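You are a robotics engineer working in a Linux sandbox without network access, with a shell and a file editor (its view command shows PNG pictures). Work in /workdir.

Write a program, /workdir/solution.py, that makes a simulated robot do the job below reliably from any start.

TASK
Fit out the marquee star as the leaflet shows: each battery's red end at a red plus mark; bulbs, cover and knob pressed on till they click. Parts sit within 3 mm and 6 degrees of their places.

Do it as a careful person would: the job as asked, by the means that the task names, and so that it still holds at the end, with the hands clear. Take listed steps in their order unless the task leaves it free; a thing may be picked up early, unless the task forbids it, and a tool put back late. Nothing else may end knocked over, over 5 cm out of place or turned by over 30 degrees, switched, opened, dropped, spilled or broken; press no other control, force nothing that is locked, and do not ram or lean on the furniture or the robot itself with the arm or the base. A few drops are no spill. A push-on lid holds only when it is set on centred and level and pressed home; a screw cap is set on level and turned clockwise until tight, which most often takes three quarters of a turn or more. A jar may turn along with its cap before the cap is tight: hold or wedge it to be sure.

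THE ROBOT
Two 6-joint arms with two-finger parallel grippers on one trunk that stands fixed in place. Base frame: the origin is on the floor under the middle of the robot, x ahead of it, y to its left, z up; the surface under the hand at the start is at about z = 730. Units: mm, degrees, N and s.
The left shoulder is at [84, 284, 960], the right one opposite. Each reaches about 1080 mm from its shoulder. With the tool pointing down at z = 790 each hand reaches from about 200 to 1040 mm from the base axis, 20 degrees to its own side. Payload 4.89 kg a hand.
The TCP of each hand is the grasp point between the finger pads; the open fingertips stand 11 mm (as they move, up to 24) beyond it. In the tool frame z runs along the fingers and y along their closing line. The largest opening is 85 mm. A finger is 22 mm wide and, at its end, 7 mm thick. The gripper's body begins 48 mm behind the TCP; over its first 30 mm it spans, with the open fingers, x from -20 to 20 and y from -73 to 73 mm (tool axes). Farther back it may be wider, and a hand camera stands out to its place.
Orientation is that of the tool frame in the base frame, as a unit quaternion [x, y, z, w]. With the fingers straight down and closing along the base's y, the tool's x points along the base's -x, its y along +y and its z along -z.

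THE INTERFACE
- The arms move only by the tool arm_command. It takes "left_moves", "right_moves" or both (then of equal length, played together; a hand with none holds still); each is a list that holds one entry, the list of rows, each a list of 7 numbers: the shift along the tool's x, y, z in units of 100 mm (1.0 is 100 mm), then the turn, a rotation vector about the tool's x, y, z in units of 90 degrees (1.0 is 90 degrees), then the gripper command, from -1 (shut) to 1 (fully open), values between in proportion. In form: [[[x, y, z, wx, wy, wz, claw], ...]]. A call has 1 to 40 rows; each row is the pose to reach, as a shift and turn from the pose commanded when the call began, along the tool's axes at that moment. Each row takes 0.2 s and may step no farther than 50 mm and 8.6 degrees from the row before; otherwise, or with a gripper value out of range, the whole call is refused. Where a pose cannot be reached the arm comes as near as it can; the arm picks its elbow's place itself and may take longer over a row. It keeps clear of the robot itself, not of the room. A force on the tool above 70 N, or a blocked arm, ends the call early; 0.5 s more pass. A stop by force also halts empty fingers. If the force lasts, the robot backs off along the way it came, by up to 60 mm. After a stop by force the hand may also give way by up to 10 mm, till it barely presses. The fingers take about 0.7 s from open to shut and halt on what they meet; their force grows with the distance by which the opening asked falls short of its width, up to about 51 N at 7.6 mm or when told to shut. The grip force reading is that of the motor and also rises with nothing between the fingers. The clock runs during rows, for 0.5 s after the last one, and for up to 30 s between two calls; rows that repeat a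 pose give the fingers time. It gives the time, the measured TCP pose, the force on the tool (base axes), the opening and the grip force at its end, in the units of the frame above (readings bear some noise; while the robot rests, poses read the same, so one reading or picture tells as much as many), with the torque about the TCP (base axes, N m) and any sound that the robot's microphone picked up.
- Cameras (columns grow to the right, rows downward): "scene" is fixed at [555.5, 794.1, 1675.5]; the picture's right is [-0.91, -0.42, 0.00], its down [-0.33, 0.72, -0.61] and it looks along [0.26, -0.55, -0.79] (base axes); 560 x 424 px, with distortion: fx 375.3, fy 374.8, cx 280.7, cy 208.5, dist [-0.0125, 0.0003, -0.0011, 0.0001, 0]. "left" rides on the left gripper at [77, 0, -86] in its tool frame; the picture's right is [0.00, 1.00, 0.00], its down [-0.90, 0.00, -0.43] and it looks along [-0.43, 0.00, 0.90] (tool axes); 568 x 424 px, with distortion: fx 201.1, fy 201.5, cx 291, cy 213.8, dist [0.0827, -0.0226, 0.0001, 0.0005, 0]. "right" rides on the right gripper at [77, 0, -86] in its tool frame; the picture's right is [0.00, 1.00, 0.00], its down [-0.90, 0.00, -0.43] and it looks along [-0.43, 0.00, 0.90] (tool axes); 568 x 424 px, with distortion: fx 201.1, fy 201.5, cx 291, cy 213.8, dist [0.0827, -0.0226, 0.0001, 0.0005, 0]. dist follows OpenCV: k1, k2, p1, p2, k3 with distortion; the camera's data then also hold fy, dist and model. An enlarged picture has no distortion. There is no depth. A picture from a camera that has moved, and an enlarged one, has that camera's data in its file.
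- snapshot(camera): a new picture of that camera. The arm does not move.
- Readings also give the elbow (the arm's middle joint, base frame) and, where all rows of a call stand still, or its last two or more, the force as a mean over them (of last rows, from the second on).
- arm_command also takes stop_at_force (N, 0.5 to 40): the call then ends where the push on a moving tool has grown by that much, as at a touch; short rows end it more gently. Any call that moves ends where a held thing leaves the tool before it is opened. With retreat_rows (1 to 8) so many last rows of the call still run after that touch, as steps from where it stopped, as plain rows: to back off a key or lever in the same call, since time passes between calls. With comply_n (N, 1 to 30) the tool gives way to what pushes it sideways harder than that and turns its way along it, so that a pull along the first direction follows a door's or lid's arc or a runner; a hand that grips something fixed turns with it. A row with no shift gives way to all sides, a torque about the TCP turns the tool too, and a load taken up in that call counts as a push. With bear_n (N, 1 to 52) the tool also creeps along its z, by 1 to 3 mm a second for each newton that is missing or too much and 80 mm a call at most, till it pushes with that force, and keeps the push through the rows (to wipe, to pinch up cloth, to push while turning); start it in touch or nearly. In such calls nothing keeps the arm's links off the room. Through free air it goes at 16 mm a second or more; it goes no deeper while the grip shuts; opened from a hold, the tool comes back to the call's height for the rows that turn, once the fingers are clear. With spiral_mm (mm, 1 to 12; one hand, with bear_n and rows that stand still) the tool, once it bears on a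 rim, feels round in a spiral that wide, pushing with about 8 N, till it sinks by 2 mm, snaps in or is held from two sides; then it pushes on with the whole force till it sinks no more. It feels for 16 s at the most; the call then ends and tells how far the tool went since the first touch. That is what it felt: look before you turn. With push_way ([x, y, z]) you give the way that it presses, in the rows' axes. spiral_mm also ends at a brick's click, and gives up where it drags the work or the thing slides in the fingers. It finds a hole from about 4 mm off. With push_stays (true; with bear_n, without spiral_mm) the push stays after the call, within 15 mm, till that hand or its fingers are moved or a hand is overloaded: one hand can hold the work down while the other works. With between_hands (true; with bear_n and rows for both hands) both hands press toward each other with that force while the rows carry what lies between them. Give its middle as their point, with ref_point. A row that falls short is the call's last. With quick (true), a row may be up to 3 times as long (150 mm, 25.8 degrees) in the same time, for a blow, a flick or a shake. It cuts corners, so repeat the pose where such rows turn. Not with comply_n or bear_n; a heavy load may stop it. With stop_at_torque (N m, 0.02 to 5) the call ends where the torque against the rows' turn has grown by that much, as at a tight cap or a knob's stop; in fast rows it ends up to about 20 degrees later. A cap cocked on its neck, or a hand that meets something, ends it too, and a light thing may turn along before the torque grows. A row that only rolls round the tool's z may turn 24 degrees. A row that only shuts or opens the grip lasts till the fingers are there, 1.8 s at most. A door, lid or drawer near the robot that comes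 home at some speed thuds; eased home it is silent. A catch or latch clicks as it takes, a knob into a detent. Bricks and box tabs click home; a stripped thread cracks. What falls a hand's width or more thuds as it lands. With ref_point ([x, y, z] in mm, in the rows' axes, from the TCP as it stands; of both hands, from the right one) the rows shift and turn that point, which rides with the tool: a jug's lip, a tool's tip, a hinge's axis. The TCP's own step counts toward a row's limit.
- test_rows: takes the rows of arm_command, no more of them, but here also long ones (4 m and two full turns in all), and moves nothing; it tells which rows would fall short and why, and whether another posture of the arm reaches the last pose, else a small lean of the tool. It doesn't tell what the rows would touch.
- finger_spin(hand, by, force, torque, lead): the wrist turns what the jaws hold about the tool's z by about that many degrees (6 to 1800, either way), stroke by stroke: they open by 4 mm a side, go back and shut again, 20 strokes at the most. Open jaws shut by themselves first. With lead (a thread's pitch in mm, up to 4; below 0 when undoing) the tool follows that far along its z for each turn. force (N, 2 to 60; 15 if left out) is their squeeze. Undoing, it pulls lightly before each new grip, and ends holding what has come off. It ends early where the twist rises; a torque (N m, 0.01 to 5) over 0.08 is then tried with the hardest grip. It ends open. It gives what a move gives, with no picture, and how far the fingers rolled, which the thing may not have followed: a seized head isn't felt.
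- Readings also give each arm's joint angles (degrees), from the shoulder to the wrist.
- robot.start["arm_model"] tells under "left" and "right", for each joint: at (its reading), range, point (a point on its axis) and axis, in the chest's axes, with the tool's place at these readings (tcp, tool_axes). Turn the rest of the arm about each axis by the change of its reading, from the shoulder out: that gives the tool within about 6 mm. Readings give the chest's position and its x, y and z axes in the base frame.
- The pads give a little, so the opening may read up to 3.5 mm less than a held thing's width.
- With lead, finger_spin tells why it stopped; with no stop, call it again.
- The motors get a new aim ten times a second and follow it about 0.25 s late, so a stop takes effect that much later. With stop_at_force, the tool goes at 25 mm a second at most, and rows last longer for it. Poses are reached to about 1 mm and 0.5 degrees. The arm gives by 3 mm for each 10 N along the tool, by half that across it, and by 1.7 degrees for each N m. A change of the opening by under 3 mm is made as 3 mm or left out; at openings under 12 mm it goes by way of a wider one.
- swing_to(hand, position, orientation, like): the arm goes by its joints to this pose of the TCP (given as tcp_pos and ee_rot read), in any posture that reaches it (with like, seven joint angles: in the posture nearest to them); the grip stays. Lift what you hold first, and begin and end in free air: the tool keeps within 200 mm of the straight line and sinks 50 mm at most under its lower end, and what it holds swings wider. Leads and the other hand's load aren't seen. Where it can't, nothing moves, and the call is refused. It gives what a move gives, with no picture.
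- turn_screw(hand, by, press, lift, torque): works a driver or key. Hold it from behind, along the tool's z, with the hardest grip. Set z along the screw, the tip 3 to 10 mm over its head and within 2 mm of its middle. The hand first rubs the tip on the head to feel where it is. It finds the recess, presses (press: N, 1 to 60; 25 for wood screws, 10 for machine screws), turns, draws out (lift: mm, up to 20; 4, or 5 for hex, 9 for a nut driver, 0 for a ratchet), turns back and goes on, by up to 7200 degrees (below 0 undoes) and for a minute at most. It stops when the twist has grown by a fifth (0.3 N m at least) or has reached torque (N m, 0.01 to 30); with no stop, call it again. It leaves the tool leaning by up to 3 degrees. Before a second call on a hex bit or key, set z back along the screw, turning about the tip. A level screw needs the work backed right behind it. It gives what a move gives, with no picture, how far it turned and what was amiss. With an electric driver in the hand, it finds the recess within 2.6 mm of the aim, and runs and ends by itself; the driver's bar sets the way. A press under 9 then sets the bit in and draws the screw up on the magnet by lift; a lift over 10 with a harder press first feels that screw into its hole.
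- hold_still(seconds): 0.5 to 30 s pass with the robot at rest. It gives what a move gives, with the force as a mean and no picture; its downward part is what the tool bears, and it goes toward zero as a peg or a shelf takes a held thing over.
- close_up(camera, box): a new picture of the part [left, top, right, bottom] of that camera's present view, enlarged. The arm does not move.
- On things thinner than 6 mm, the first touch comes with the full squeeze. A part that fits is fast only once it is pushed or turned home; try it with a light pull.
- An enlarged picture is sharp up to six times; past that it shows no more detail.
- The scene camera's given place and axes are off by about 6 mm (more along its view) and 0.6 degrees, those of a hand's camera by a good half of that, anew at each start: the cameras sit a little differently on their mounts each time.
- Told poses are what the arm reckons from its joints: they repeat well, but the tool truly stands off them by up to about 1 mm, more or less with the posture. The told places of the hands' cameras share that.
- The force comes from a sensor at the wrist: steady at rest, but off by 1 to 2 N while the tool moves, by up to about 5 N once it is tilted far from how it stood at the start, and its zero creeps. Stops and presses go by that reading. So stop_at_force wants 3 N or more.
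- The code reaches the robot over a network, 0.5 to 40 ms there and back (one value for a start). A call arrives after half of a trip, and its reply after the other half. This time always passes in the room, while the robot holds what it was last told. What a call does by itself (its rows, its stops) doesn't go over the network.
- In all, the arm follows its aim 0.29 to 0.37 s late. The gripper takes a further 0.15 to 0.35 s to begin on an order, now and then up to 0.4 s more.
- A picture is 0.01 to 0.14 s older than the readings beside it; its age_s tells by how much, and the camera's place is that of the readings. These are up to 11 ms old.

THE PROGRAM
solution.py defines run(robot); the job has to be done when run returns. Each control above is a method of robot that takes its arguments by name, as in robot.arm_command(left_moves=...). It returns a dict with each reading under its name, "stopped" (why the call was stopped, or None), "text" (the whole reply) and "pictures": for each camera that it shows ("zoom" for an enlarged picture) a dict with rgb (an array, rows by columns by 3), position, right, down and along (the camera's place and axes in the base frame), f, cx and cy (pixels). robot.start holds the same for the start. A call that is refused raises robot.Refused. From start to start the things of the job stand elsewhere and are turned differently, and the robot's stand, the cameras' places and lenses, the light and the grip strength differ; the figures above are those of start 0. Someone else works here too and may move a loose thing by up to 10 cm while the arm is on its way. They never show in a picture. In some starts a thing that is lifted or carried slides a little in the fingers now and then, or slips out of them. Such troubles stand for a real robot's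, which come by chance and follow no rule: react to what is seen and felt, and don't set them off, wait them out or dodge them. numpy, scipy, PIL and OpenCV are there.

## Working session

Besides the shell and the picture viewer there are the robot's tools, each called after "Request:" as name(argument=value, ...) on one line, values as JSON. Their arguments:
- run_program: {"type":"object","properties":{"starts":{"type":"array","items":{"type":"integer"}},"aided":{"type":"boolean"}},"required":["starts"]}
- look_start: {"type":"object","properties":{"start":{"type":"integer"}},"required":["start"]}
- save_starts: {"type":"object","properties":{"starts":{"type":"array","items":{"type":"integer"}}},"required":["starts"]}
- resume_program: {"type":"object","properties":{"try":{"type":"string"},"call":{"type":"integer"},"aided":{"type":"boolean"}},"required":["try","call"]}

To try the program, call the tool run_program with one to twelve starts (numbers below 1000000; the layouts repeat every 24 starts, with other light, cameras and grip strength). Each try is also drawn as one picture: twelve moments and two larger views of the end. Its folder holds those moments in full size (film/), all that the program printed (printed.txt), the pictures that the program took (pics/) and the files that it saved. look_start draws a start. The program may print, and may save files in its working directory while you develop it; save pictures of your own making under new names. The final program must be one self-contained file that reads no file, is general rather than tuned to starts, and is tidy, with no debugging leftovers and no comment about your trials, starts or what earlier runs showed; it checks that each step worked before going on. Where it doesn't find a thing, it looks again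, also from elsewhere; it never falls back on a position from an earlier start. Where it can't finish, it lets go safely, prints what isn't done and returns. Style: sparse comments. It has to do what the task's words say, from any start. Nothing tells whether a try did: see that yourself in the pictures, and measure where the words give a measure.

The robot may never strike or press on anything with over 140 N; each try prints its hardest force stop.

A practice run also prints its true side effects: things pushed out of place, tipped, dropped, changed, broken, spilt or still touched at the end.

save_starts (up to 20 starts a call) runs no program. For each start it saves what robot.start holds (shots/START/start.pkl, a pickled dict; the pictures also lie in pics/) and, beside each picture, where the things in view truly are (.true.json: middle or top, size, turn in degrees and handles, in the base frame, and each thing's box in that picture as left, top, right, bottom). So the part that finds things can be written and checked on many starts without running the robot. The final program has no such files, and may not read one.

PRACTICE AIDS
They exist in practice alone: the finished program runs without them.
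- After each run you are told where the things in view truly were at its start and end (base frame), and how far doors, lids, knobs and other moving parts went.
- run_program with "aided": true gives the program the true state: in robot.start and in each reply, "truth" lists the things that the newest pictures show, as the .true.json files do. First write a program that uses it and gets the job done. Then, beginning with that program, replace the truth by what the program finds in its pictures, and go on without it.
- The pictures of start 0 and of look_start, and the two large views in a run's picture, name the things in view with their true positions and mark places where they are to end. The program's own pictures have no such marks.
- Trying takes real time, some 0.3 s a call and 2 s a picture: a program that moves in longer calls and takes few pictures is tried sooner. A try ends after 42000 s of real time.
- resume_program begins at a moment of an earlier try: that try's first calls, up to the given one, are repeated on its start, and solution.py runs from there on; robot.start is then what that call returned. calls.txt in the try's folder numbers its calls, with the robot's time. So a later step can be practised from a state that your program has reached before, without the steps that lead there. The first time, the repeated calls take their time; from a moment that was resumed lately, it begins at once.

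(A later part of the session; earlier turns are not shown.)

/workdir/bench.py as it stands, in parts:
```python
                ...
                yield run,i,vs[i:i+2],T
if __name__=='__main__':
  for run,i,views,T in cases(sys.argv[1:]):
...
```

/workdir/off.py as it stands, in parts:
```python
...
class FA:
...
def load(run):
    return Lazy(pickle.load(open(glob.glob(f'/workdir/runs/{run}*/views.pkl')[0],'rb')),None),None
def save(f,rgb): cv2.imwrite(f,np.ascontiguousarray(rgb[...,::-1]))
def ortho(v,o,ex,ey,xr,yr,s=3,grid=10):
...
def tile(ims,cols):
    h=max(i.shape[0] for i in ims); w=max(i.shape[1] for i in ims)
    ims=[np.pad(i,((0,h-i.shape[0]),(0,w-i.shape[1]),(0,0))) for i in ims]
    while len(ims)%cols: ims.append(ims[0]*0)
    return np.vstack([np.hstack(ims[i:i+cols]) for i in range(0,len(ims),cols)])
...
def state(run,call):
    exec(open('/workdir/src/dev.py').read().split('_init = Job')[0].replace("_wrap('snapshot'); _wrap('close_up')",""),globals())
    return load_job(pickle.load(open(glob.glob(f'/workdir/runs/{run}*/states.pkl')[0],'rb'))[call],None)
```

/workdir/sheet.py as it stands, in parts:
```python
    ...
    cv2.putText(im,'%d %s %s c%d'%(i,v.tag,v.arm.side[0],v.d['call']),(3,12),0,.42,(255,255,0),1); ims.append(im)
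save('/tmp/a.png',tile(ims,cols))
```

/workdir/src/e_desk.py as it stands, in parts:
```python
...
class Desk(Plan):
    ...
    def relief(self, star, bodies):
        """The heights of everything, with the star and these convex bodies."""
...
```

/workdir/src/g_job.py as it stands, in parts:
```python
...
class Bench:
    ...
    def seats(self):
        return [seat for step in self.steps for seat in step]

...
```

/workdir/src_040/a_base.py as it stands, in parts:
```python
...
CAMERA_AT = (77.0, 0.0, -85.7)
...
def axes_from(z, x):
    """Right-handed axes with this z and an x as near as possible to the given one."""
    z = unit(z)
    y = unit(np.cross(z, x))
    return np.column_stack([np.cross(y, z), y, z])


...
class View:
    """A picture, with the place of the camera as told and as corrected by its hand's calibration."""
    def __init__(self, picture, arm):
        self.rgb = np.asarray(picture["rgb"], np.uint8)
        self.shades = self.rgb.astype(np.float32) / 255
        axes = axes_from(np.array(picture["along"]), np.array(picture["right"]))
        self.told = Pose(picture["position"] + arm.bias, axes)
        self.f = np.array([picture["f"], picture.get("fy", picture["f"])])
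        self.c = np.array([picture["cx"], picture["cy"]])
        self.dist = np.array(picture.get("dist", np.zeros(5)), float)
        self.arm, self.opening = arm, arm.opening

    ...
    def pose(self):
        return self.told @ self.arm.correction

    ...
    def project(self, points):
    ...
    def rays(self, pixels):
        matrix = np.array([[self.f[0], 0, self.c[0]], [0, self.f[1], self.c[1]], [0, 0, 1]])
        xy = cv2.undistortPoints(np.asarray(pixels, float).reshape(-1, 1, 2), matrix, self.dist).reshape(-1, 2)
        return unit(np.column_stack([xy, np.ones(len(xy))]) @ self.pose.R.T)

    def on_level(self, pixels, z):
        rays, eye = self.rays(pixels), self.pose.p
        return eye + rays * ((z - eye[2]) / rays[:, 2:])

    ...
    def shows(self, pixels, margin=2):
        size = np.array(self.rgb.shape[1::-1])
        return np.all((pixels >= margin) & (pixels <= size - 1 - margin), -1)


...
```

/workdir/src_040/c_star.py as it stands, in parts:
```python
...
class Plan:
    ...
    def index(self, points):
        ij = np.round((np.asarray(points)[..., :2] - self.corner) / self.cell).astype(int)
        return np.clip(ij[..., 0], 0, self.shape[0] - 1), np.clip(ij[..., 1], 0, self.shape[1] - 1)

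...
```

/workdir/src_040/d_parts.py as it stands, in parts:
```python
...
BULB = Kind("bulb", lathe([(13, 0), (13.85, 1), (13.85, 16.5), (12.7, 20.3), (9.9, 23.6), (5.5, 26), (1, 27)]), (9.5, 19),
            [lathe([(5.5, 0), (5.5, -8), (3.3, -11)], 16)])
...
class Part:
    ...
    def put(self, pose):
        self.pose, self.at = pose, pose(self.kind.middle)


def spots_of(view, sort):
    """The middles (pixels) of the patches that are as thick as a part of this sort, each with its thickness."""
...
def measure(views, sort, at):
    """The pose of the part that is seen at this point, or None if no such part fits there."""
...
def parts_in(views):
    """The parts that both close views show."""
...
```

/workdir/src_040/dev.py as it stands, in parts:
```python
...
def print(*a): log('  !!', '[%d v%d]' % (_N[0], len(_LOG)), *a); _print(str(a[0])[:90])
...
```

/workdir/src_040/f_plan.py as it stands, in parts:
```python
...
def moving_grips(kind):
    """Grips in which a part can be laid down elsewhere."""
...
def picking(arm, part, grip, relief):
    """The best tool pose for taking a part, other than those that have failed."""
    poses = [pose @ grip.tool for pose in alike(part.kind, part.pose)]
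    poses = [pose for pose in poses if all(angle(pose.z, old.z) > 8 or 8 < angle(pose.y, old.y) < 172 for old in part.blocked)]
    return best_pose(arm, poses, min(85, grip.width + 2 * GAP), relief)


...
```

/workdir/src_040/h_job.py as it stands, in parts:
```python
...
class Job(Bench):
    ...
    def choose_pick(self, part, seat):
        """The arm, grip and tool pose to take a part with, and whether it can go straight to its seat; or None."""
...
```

```bash
cd /workdir && cat > psheet.py <<'EOF'
import sys,glob,json,cv2,numpy as np
d,lo,hi=sys.argv[1],int(sys.argv[2]),int(sys.argv[3]); cols=int(sys.argv[4]) if len(sys.argv)>4 else 6
near=eval(sys.argv[5]) if len(sys.argv)>5 else None
ims=[]
for f in sorted(glob.glob(f'/workdir/runs/{d}/pics/*.png')):
    n=int(f.split('/')[-1].split('_')[0])
    if not lo<=n<=hi: continue
    j=json.load(open(f[:-4]+'.json')); im=cv2.imread(f)
    p,a=np.array(j['position']),np.array(j['along'])
    if near is not None:
        q=np.array(near,float)-p; z=q@a
        u,v=j['f']*(q@j['right'])/z+j['cx'],j['f']*(q@j['down'])/z+j['cy']
        if z<0 or not(0<u<im.shape[1] and 0<v<im.shape[0]): continue
        cv2.circle(im,(int(u),int(v)),int(30*j['f']/z),(0,255,255),1)
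    s=min(1,1700/568/cols); im=cv2.resize(im,(int(568*s),int(424*s)),interpolation=cv2.INTER_AREA)
    cv2.putText(im,f.split('/')[-1][:-4]+' %d,%d,%d'%tuple(p),(3,12),0,.42,(0,255,255),1); ims.append(im)
while len(ims)%cols: ims.append(ims[0]*0)
cv2.imwrite('/tmp/a.png',np.vstack([np.hstack(ims[i:i+cols]) for i in range(0,len(ims),cols)])); print(len(ims))
EOF
cat runs/040_start207/pics/005_zoom.json; echo; ls runs/040_start207/pics | grep png | tr '\n' ' ' | cut -c1-2200; python3 psheet.py 040_start207 0 999 6 '(867,493,753)'
```

```text
{"position": [699.6, 80.8, 975.6], "right": [0.4673, 0.8842, -0.0017], "down": [0.6743, -0.3551, 0.6476], "along": [0.5719, -0.3038, -0.7621], "f": 334.6, "cx": 288.7, "cy": 334.9, "age_s": 0.025}
000_left.png 000_right.png 000_scene.png 002_left.png 005_zoom.png 007_zoom.png 010_zoom.png 012_zoom.png 015_zoom.png 019_left.png 022_left.png 024_left.png 028_zoom.png 031_zoom.png 033_zoom.png 036_zoom.png 038_zoom.png 041_right.png 043_right.png 046_right.png 050_zoom.png 053_zoom.png 057_zoom.png 060_zoom.png 062_zoom.png 071_zoom.png 072_zoom.png 088_zoom.png 091_zoom.png 093_zoom.png 102_zoom.png 109_zoom.png 112_zoom.png 116_zoom.png 123_zoom.png 124_zoom.png 139_zoom.png 141_zoom.png 143_zoom.png 152_zoom.png 158_zoom.png 161_zoom.png 164_zoom.png 171_zoom.png 172_zoom.png 186_zoom.png 188_zoom.png 190_zoom.png 197_zoom.png 198_zoom.png 214_zoom.png 216_zoom.png 219_zoom.png 227_zoom.png 234_zoom.png 237_zoom.png 240_zoom.png 247_zoom.png 248_zoom.png 261_zoom.png 263_zoom.png 265_zoom.png 274_zoom.png 280_zoom.png 283_zoom.png 287_zoom.png 293_zoom.png 294_zoom.png 308_zoom.png 310_zoom.png 312_zoom.png 320_zoom.png 326_zoom.png 330_zoom.png 333_zoom.png 339_zoom.png 340_zoom.png 354_zoom.png 355_zoom.png 357_zoom.png 359_zoom.png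 362_zoom.png 365_zoom.png 368_zoom.png 371_zoom.png 373_right.png 375_right.png 377_right.png 380_left.png 383_left.png 385_left.png 387_zoom.png 389_zoom.png 392_zoom.png 398_zoom.png 399_zoom.png 413_zoom.png 415_zoom.png 418_zoom.png 420_zoom.png 424_zoom.png 431_zoom.png 432_zoom.png 446_zoom.png 448_zoom.png 451_zoom.png 460_zoom.png 468_zoom.png 471_zoom.png 474_zoom.png 482_zoom.png 483_zoom.png 496_zoom.png 497_left.png 499_left.png 501_left.png 503_left.png 507_right.png 509_right.png 511_right.png 513_right.png 515_right.png 517_right.png 520_left.png 522_left.png 524_left.png 526_left.png 528_left.png 530_left.png 534_right.png 536_right.png 538_right.png 541_right.png 544_zoom.png 546_zoom.png 548_left.png 550_left.png 552_left.png 555_right.png 557_right.png 559_right.png 562_right.png 564_right.png 566_right.png 569_left.png 571_left.png 573_left.png 575_left.png 577_left.png 579_left.png 582_right.png 584_right.png 586_right.png 589_right.png 
36
```

View /tmp/a.png

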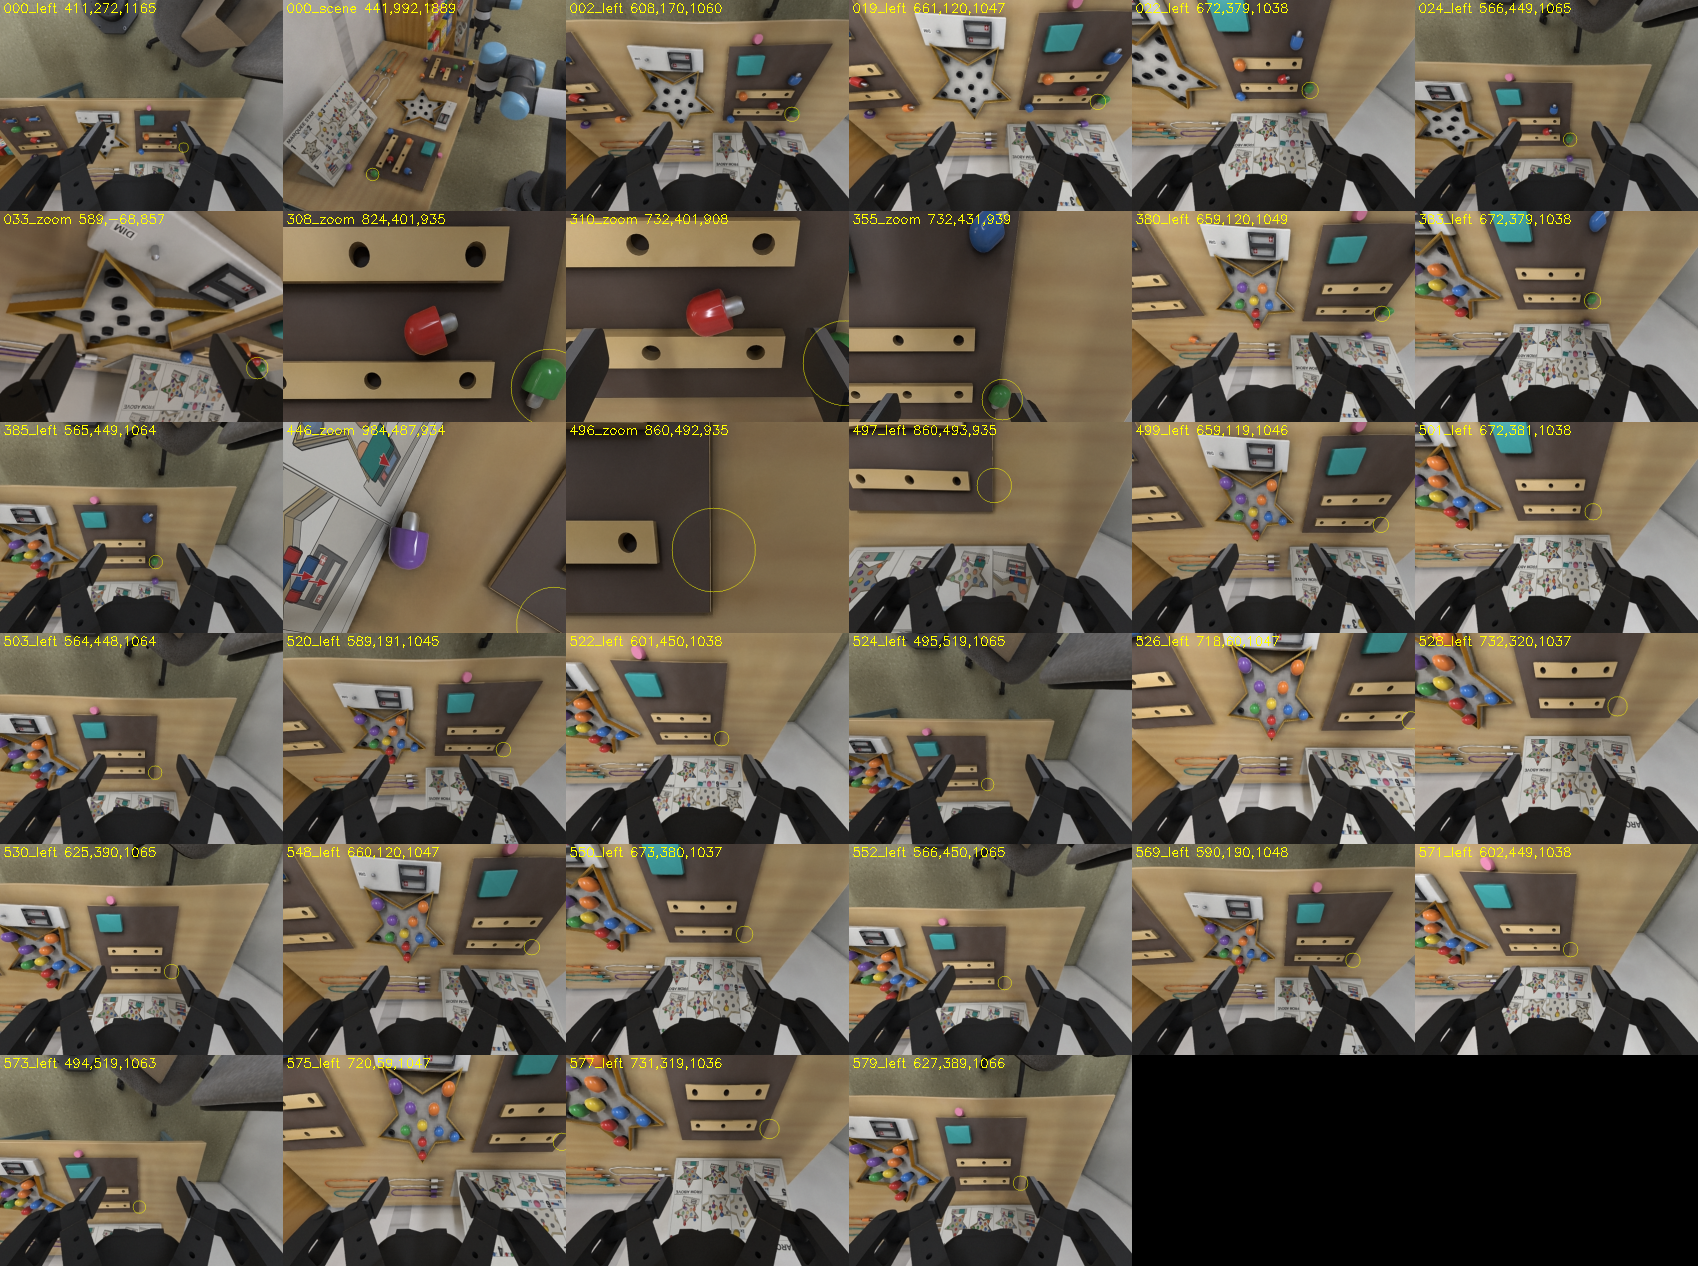

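```bash
cd /workdir && cat > portho.py <<'EOF'
from off import *
import re
def pviews(d,lo=0,hi=9999):
    for f in sorted(glob.glob(f'/workdir/runs/{d}/pics/*.png')):
        n=int(f.split('/')[-1].split('_')[0])
        if not lo<=n<=hi or 'scene' in f: continue
        j=json.load(open(f[:-4]+'.json')); j['rgb']=cv2.imread(f)[...,::-1].copy(); j['position']=np.array(j['position'])
        m=np.array([[0,1,0],[-.9,0,-.43],[-.43,0,.9]]).T
        a=FA('left',(CAMERA_AT,axes_from(m[:,2],m[:,0]))); v=View(j,a); v.n=n; yield v
if __name__=='__main__':
    d=sys.argv[1]; P=np.array(eval(sys.argv[2]),float); r=float(sys.argv[3]); lo,hi=int(sys.argv[4]),int(sys.argv[5])
    ims=[]
    for v in pviews(d,lo,hi):
        if (P-v.pose.p)@v.pose.z>0 and v.shows(v.project(P)):
            im=ortho(v,P,-Y,-X,(-r,r),(-r,r),s=100/r,grid=0); cv2.drawMarker(im,(100,100),(255,255,0),0,8); cv2.putText(im,str(v.n),(3,12),0,.45,(255,255,0),1); ims.append(im)
    save('/tmp/a.png',tile(ims,8))
EOF
./py portho.py 040_start207 '(867,493,753)' 50 0 500; sed -n '340,410p' runs/040_start207/calls.txt | tr '\n' ';'; ls runs/040_start207/film
```

```text
340 667.5 s arm_command;341 667.5 s close_up;342 673.1 s arm_command;343 674.5 s arm_command;344 674.5 s close_up;345 675.6 s arm_command;346 677.8 s arm_command;347 679.7 s arm_command;348 681.4 s arm_command;349 686.0 s arm_command;350 686.0 s close_up;351 686.1 s close_up;352 688.1 s arm_command;353 689.5 s arm_command;354 692.2 s arm_command;355 693.6 s arm_command;356 695.7 s arm_command;357 698.2 s arm_command;358 699.0 s arm_command;359 700.9 s arm_command;360 702.7 s arm_command;361 704.6 s arm_command;362 706.0 s arm_command;363 708.7 s arm_command;364 708.7 s close_up;365 710.8 s arm_command;366 710.8 s close_up;367 715.5 s arm_command;368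 722.0 s arm_command;369 722.0 s close_up;370 726.6 s arm_command;371 726.6 s close_up;372 732.0 s arm_command;373 733.5 s arm_command;374 733.5 s close_up;375 734.6 s arm_command;376 736.9 s arm_command;377 738.7 s arm_command;378 740.4 s arm_command;379 745.2 s arm_command;380 747.3 s arm_command;381 747.3 s close_up;382 747.4 s close_up;383 749.4 s arm_command;384 750.9 s arm_command;385 753.3 s arm_command;386 755.0 s arm_command;387 757.0 s arm_command;388 759.5 s arm_command;389 760.4 s arm_command;390 762.3 s arm_command;391 764.2 s arm_command;392 765.6 s arm_command;393 772.6 s arm_command;394 778.2 s arm_command;395 778.2 s close_up;396 782.7 s arm_command;397 782.7 s close_up;398 785.7 s arm_command;399 786.9 s arm_command;400 786.9 s close_up;401 788.1 s arm_command;402 790.3 s arm_command;403 792.8 s arm_command;404 794.5 s arm_command;405 811.9 s arm_command;406 813.3 s arm_command;407 815.6 s arm_command;408 815.6 s close_up;409 817.3 s arm_command;410 818.9 s arm_command;00_0s.png
01_36s.png
02_78s.png
03_113s.png
04_163s.png
05_243s.png
06_378s.png
07_532s.png
08_694s.png
09_813s.png
10_958s.png
11_1072s.png
```

View /tmp/a.png

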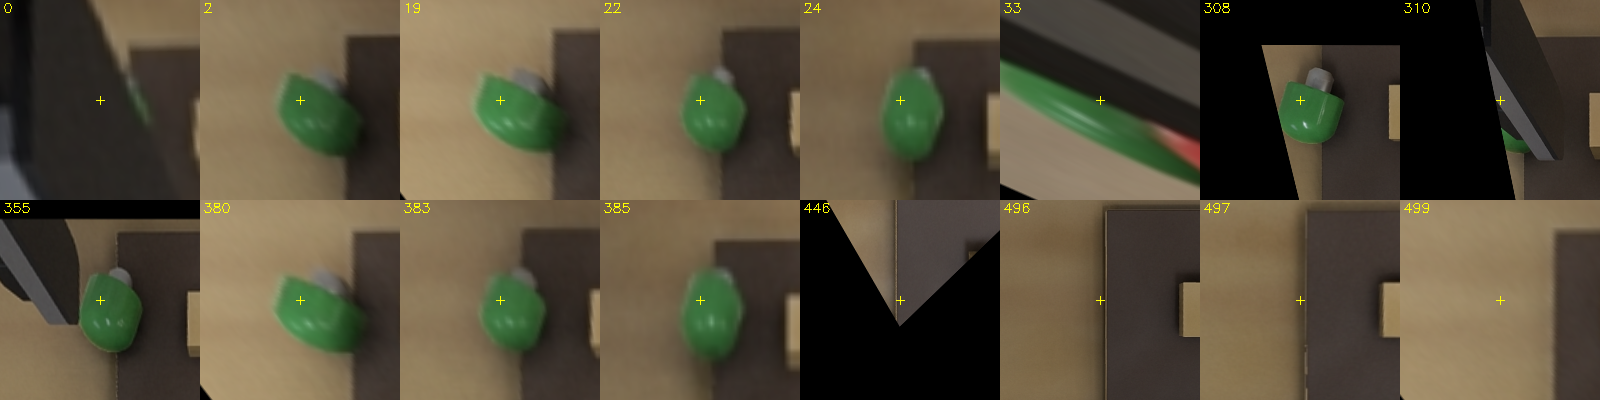

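```bash
cd /workdir && python3 psheet.py 040_start207 354 446 6
```

```text
30
```

View /tmp/a.png

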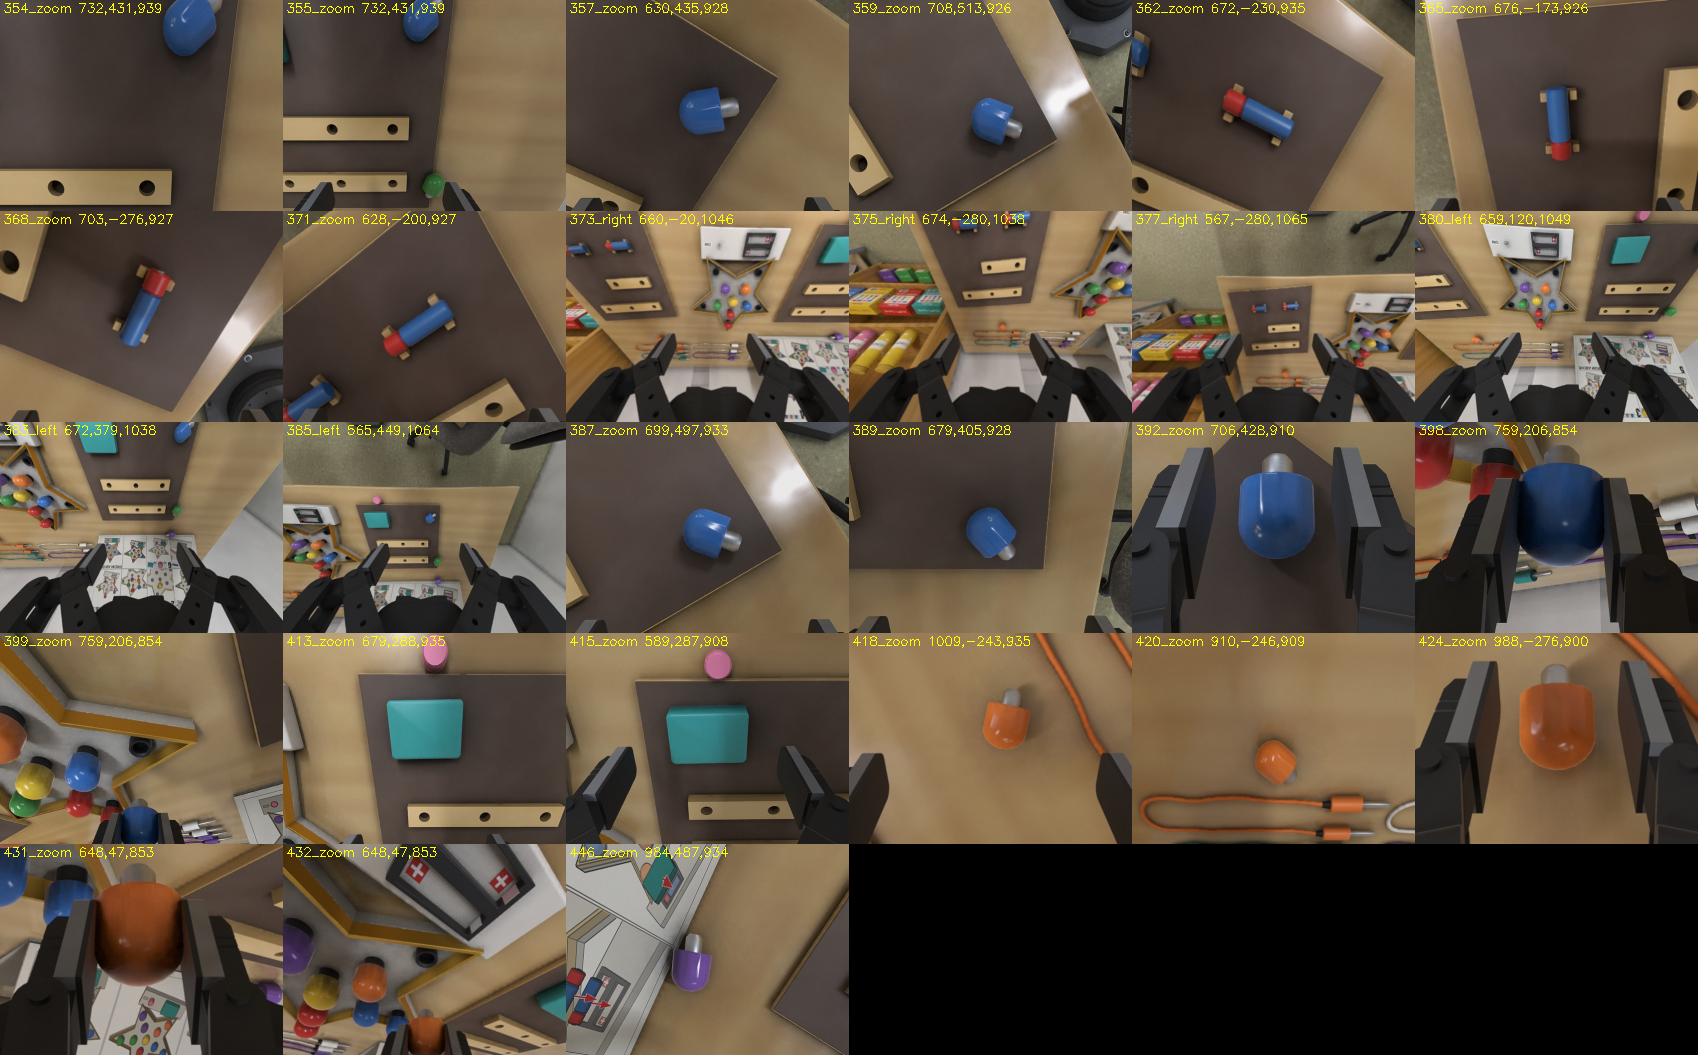

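```bash
cd /workdir && ls runs/040_start210/pics | grep png | tr '\n' ' ' | sed 's/.png//g; s/_zoom//g' | cut -c1-1500; python3 psheet.py 040_start210 0 999 6 '(982,344,744)'
```

```text
000_left 000_right 000_scene 002_left 005 007 010 012 015 019_left 022_left 024_left 028 030 033 035 038 041_right 043_right 046_right 050 053 057 059 063 071 072 087 089 092 101 108 111 115 122 123 138 140 142 151 158 161 164 171 172 185 187 190 198 204 207 211 217 218 234 236 238 246 252 255 259 265 266 273 274 277 278 292 294 296 303 310 313 316 323 324 339 341 344 350 351 366 368 372 375 377_right 379_right 381_right 384_left 386_left 388_left 392 394 396 398 400_right 402_right 404_right 407_left 409_left 412_left 414_left 416_left 418_left 421_right 423_right 425_right 428_right 432 434 437 439 441 449 455 458 461 467 468 483 485 488 496 502 505 508 514 515 528 530 533 540 547 550 553 559 560 574_left 576_left 578_left 581_right 583_right 585_right 587_right 589_right 591_right 594_left 596_left 598_left 600_left 602_left 605_left 608_right 610_right 612_right 615_right 
60
```

View /tmp/a.png

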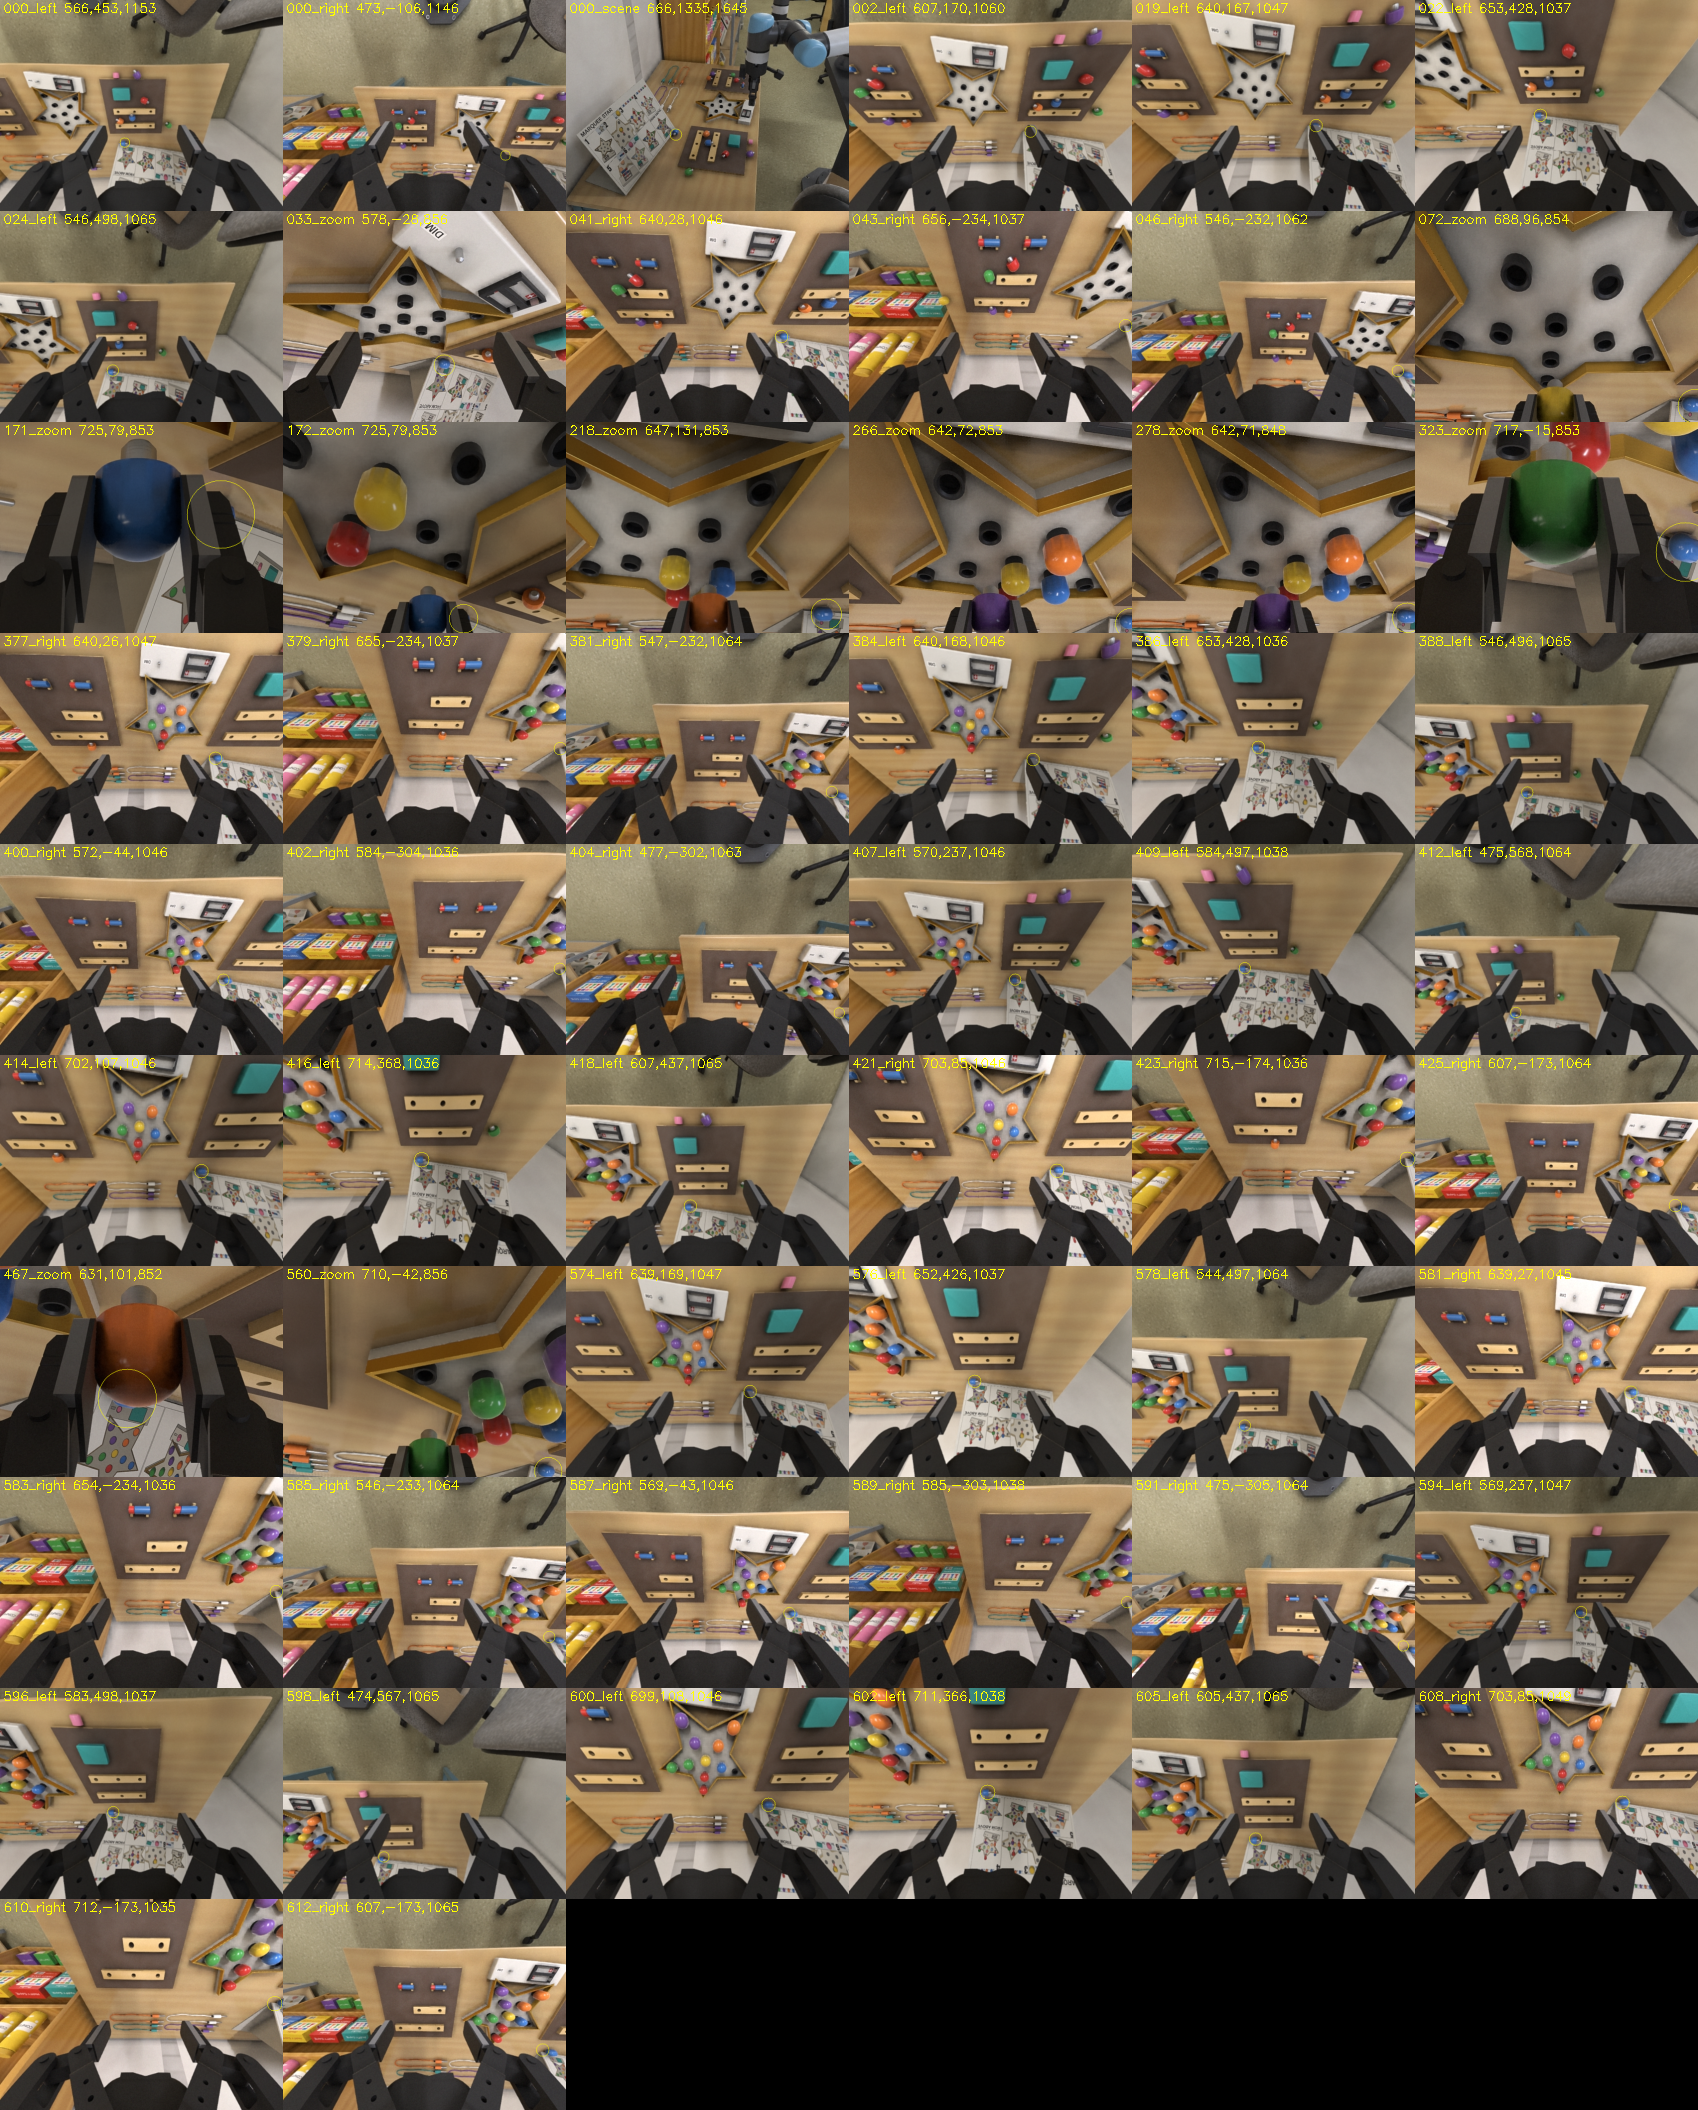

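```bash
cd /workdir && cat > /tmp/k.py <<'EOF'
import sys; sys.path.insert(0,'/workdir')
from portho import *
st=pickle.load(open(glob.glob('/workdir/runs/041_start210/states.pkl')[0],'rb')); job=state('041_start210',sorted(st)[0])
d=job.desk; P=np.array([982,344,744.])
print([(p.paints,p.at.round(),round(p.rating,1)) for p in job.parts if p.paints==('blue',)])
print([ (x,int(d.top[d.index((x,344))]),int(d.fixed[d.index((x,344))])) for x in range(970,1030,4)])
for v in pviews('040_start210'):
    if v.dist.any():
        for uv,t in spots_of(v,(BULB,('blue',))):
            at=v.on_level(uv,751)[0]
            if np.linalg.norm(at-P)<50: print(v.n,at.round(),round(t,1),v.on_level(uv,732)[0].round(),d.top[d.index(v.on_level(uv,732)[0])],round(-v.rays(uv)[0,2],2))
EOF
./py /tmp/k.py; ls runs/040_start200/pics | grep png | tr '\n' ' ' | sed 's/.png//g; s/_zoom//g' | cut -c1-1500; python3 psheet.py 040_start200 140 999 8 '(1040,225,744)'
```

```text
[(('blue',), array([ 693., -244.,  751.]), np.float64(-3.1)), (('blue',), array([ 694., -138.,  751.]), np.float64(-3.1)), (('blue',), array([815., 399., 751.]), np.int64(0))]
[(970, 1, 0), (974, 1, 0), (978, 1, 0), (982, 1, 0), (986, 1, 0), (990, 1, 0), (994, 0, 10), (998, 0, 15), (1002, 0, 20), (1006, 0, 25), (1010, 0, 30), (1014, 0, 34), (1018, 0, 39), (1022, 0, 44), (1026, 0, 49)]
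0 [975. 338. 751.] 11.6 [994. 332. 732.] False 0.69
22 [975. 337. 751.] 12.2 [996. 331. 732.] False 0.65
24 [973. 340. 751.] 13.3 [999. 331. 732.] False 0.57
41 [968. 332. 751.] 13.6 [989. 351. 732.] False 0.55
46 [969. 328. 751.] 14.6 [995. 362. 732.] False 0.41
377 [969. 331. 751.] 13.7 [990. 351. 732.] False 0.55
381 [968. 329. 751.] 14.6 [994. 363. 732.] False 0.41
386 [975. 337. 751.] 12.2 [997. 331. 732.] False 0.65
388 [973. 341. 751.] 13.3 [998. 331. 732.] False 0.57
400 [967. 332. 751.] 15.0 [992. 356. 732.] False 0.48
404 [958. 313. 751.] 10.5 [987. 350. 732.] True 0.37
407 [971. 335. 751.] 13.1 [996. 341. 732.] False 0.58
414 [972. 329. 751.] 12.6 [990. 343. 732.] True 0.65
416 [976. 337. 751.] 12.6 [993. 334. 732.] False 0.73
418 [974. 339. 751.] 11.7 [996. 333. 732.] False 0.64
421 [970. 332. 751.] 12.5 [987. 348. 732.] True 0.63
423 [972. 314. 751.] 12.1 [989. 346. 732.] False 0.46
425 [969. 326. 751.] 13.8 [991. 356. 732.] False 0.45
576 [975. 338. 751.] 12.2 [996. 332. 732.] False 0.65
578 [973. 341. 751.] 12.8 [999. 331. 732.] False 0.57
581 [968. 331. 751.] 13.6 [990. 351. 732.] False 0.55
585 [968. 327. 751.] 14.6 [993. 361. 732.] False 0.41
587 [968. 335. 751.] 13.6 [993. 359. 732.] False 0.47
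591 [959. 323. 751.] 10.6 [989. 361. 732.] True 0.37
594 [970. 333. 751.] 13.6 [996. 340. 732.] False 0.58
600 [973. 329. 751.] 12.6 [991. 343. 732.] True 0.64
602 [976. 336. 751.] 12.3 [993. 334. 732.] False 0.73
605 [974. 339. 751.] 12.5 [996. 333. 732.] False 0.64
608 [971. 334. 751.] 13.4 [988. 350. 732.] True 0.63
610 [972. 315. 751.] 12.2 [989. 348. 732.] False 0.46
612 [971. 331. 751.] 14.7 [993. 362. 732.] False 0.45
000_left 000_right 000_scene 002_left 005 007 010 012 015 019_left 022_left 024_left 028 031 033 036 038 041_right 043_right 046_right 051 053 058 060 064 073 080 084 088 095 096 113 116 118 127 133 136 139 146 147 162 164 173 176 185 187 196 198 207 209 218 220 229 231 240 242 251 253 262 264 275 278 282 289 296 298 301 308 309 323 325 330 337 343 347 352 359 360 373 375 378 386 392 394 397 404 405 420 421 423 433 435 443 445 454 455 457 465 467 476 478 486 488 497 498 500 508 510 519 521 
48
```

View /tmp/a.png

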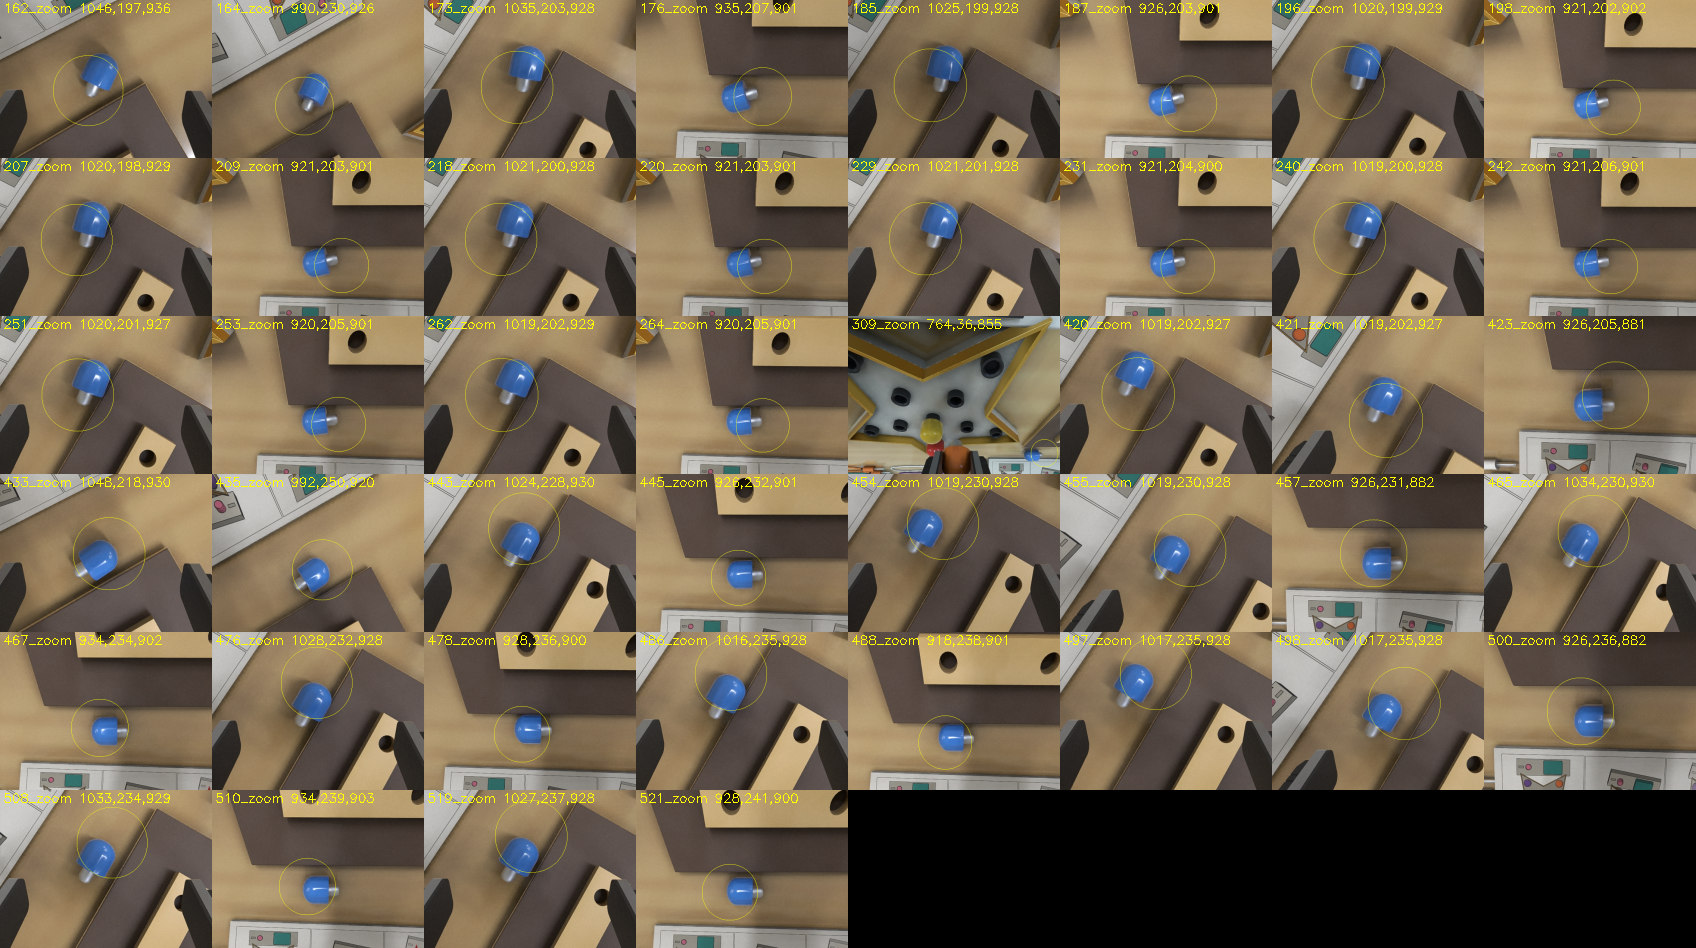

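```bash
cd /workdir && grep -n -A12 "blue bulb" runs/041_start200/log.txt | cut -c1-200 | grep -v "set_in\|touch\|bear" | head -40; cat > /tmp/k.py <<'EOF'
import sys; sys.path.insert(0,'/workdir')
from portho import *
st=pickle.load(open(glob.glob('/workdir/runs/041_start200/states.pkl')[0],'rb')); job=state('041_start200',sorted(st)[0])
d=job.desk
print([(p.paints,p.at.round(),round(p.rating,1)) for p in job.parts if p.paints==('blue',)])
print([ (x,int(d.boards[d.index((x,240))]),int(d.clutter[d.index((x,240))]),int(d.fixed[d.index((x,240))])) for x in range(1000,1110,6)])
vs={v.n:v for v in pviews('040_start200',160,530)}
seat=job.seats[2]
for a,b in ((162,164),(173,176),(196,198),(421,423),(443,445),(455,457),(519,521)):
    views=[vs[a],vs[b]]
    p=[p for p in parts_in(views) if p.paints==('blue',)][0]
    p.put(measure(views,p.sort,p.at))
    job.parts=[q for q in job.parts if np.linalg.norm(q.at-p.at)>60]
    r=job.choose_pick(p,seat)
    print(a,p.at,p.pose.z,r and (r[0].side,r[2].z,r[3]))
    rel=job.relief()
    out=[]
    for g in moving_grips(BULB):
        k=picking(job.arms[0],p,g,rel)
        if k: out.append((round(g.width),round(k[1],1),k[2].z.round(1)))
    print('   ',out[:8])
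EOF
./py /tmp/k.py
```

```text
42:== inner blue bulb [call 128, view 37]
43-  choose_pick v39 [885. 311. 764.] [-0.02 -0.02  1.  ] ('left', True, array([ 0.08,  0.59, -0.8 ]), np.float64(-7.1), np.float64(7.0))
44-    [136] pick [0.5 0.1 0. ] F[-1.1  0.   0.1] 
45-  pick v40 [-0.1 -0.8 -0.2] 98.6 27.6
46-  check_hold v41 [ 0.   0.   0.4 -0.   0.5  0. ] 97.7 27.6
47-  track_star v42 [-0.1 -0.2  0.1  0. ] 91.9 361
51-== inner orange bulb [call 151, view 42]
52-  choose_pick v44 [1017. -155.  745.] [-0.91  0.4  -0.  ] ('right', False, array([ 0.3 ,  0.68, -0.67]), np.float64(-1.6), np.float64(8.0))
53-    [160] pick [-0.1 -0.5 34.5] F[ 1.  -1.1 -0.1] 
54-    [163] pick [-0.1 -0.9  0.2] F[ 0.6 -1.4 -0.6] 
--
129:== outer blue bulb [call 334, view 78]
130-  choose_pick v80 [1049.  203.  744.] [ 0.6 -0.8  0. ] None
133-  drag v80 [-0.97  0.26  0.  ]
134-  choose_pick v83 [1070.  233.  744.] [ 0.64 -0.77 -0.  ] None
138-  drag v83 [-0.26  0.97  0.  ]
139-  choose_pick v85 [1088.  251.  743.] [ 0.4  -0.84 -0.38] None
[(('blue',), array([ 771., -338.,  751.]), np.float64(-2.2)), (('blue',), array([ 778., -231.,  751.]), np.float64(-1.9)), (('blue',), array([889., 309., 751.]), np.int64(0)), (('blue',), array([1041.,  200.,  751.]), np.float64(-0.6))]
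[(1000, 1, 0, 0), (1006, 1, 0, 0), (1012, 1, 0, 0), (1018, 1, 0, 0), (1024, 1, 0, 0), (1030, 1, 0, 0), (1036, 1, 0, 0), (1042, 0, 0, 0), (1048, 0, 0, 0), (1054, 0, 0, 0), (1060, 0, 0, 0), (1066, 0, 0, 0), (1072, 0, 0, 0), (1078, 0, 0, 0), (1084, 0, 0, 0), (1090, 0, 0, 0), (1096, 0, 0, 0), (1102, 0, 0, 13), (1108, 0, 0, 20)]
162 [1049.94  206.5   743.04] [ 0.58 -0.81  0.  ] None
    [(28, np.float64(-31.1), array([ 0.5, -0.1, -0.9])), (28, np.float64(-31.1), array([ 0.5, -0.1, -0.9])), (28, np.float64(-25.7), array([ 0.5, -0.1, -0.9])), (28, np.float64(-25.7), array([ 0.5, -0.1, -0.9])), (28, np.float64(-10.5), array([ 0.3, -0.5, -0.8])), (28, np.float64(-10.5), array([ 0.3, -0.5, -0.8])), (28, np.float64(-5.4), array([ 0.3, -0.5, -0.8])), (28, np.float64(-5.4), array([ 0.3, -0.5, -0.8]))]Traceback (most recent call last):
  File "/tmp/k.py", line 12, in <module>
    p.put(measure(views,p.sort,p.at))
    ~~~~~^^^^^^^^^^^^^^^^^^^^^^^^^^^^
  File "/workdir/src/d_parts.py", line 98, in put
    self.pose, self.at = pose, pose(self.kind.middle)
                               ~~~~^^^^^^^^^^^^^^^^^^
TypeError: 'NoneType' object is not callable
```

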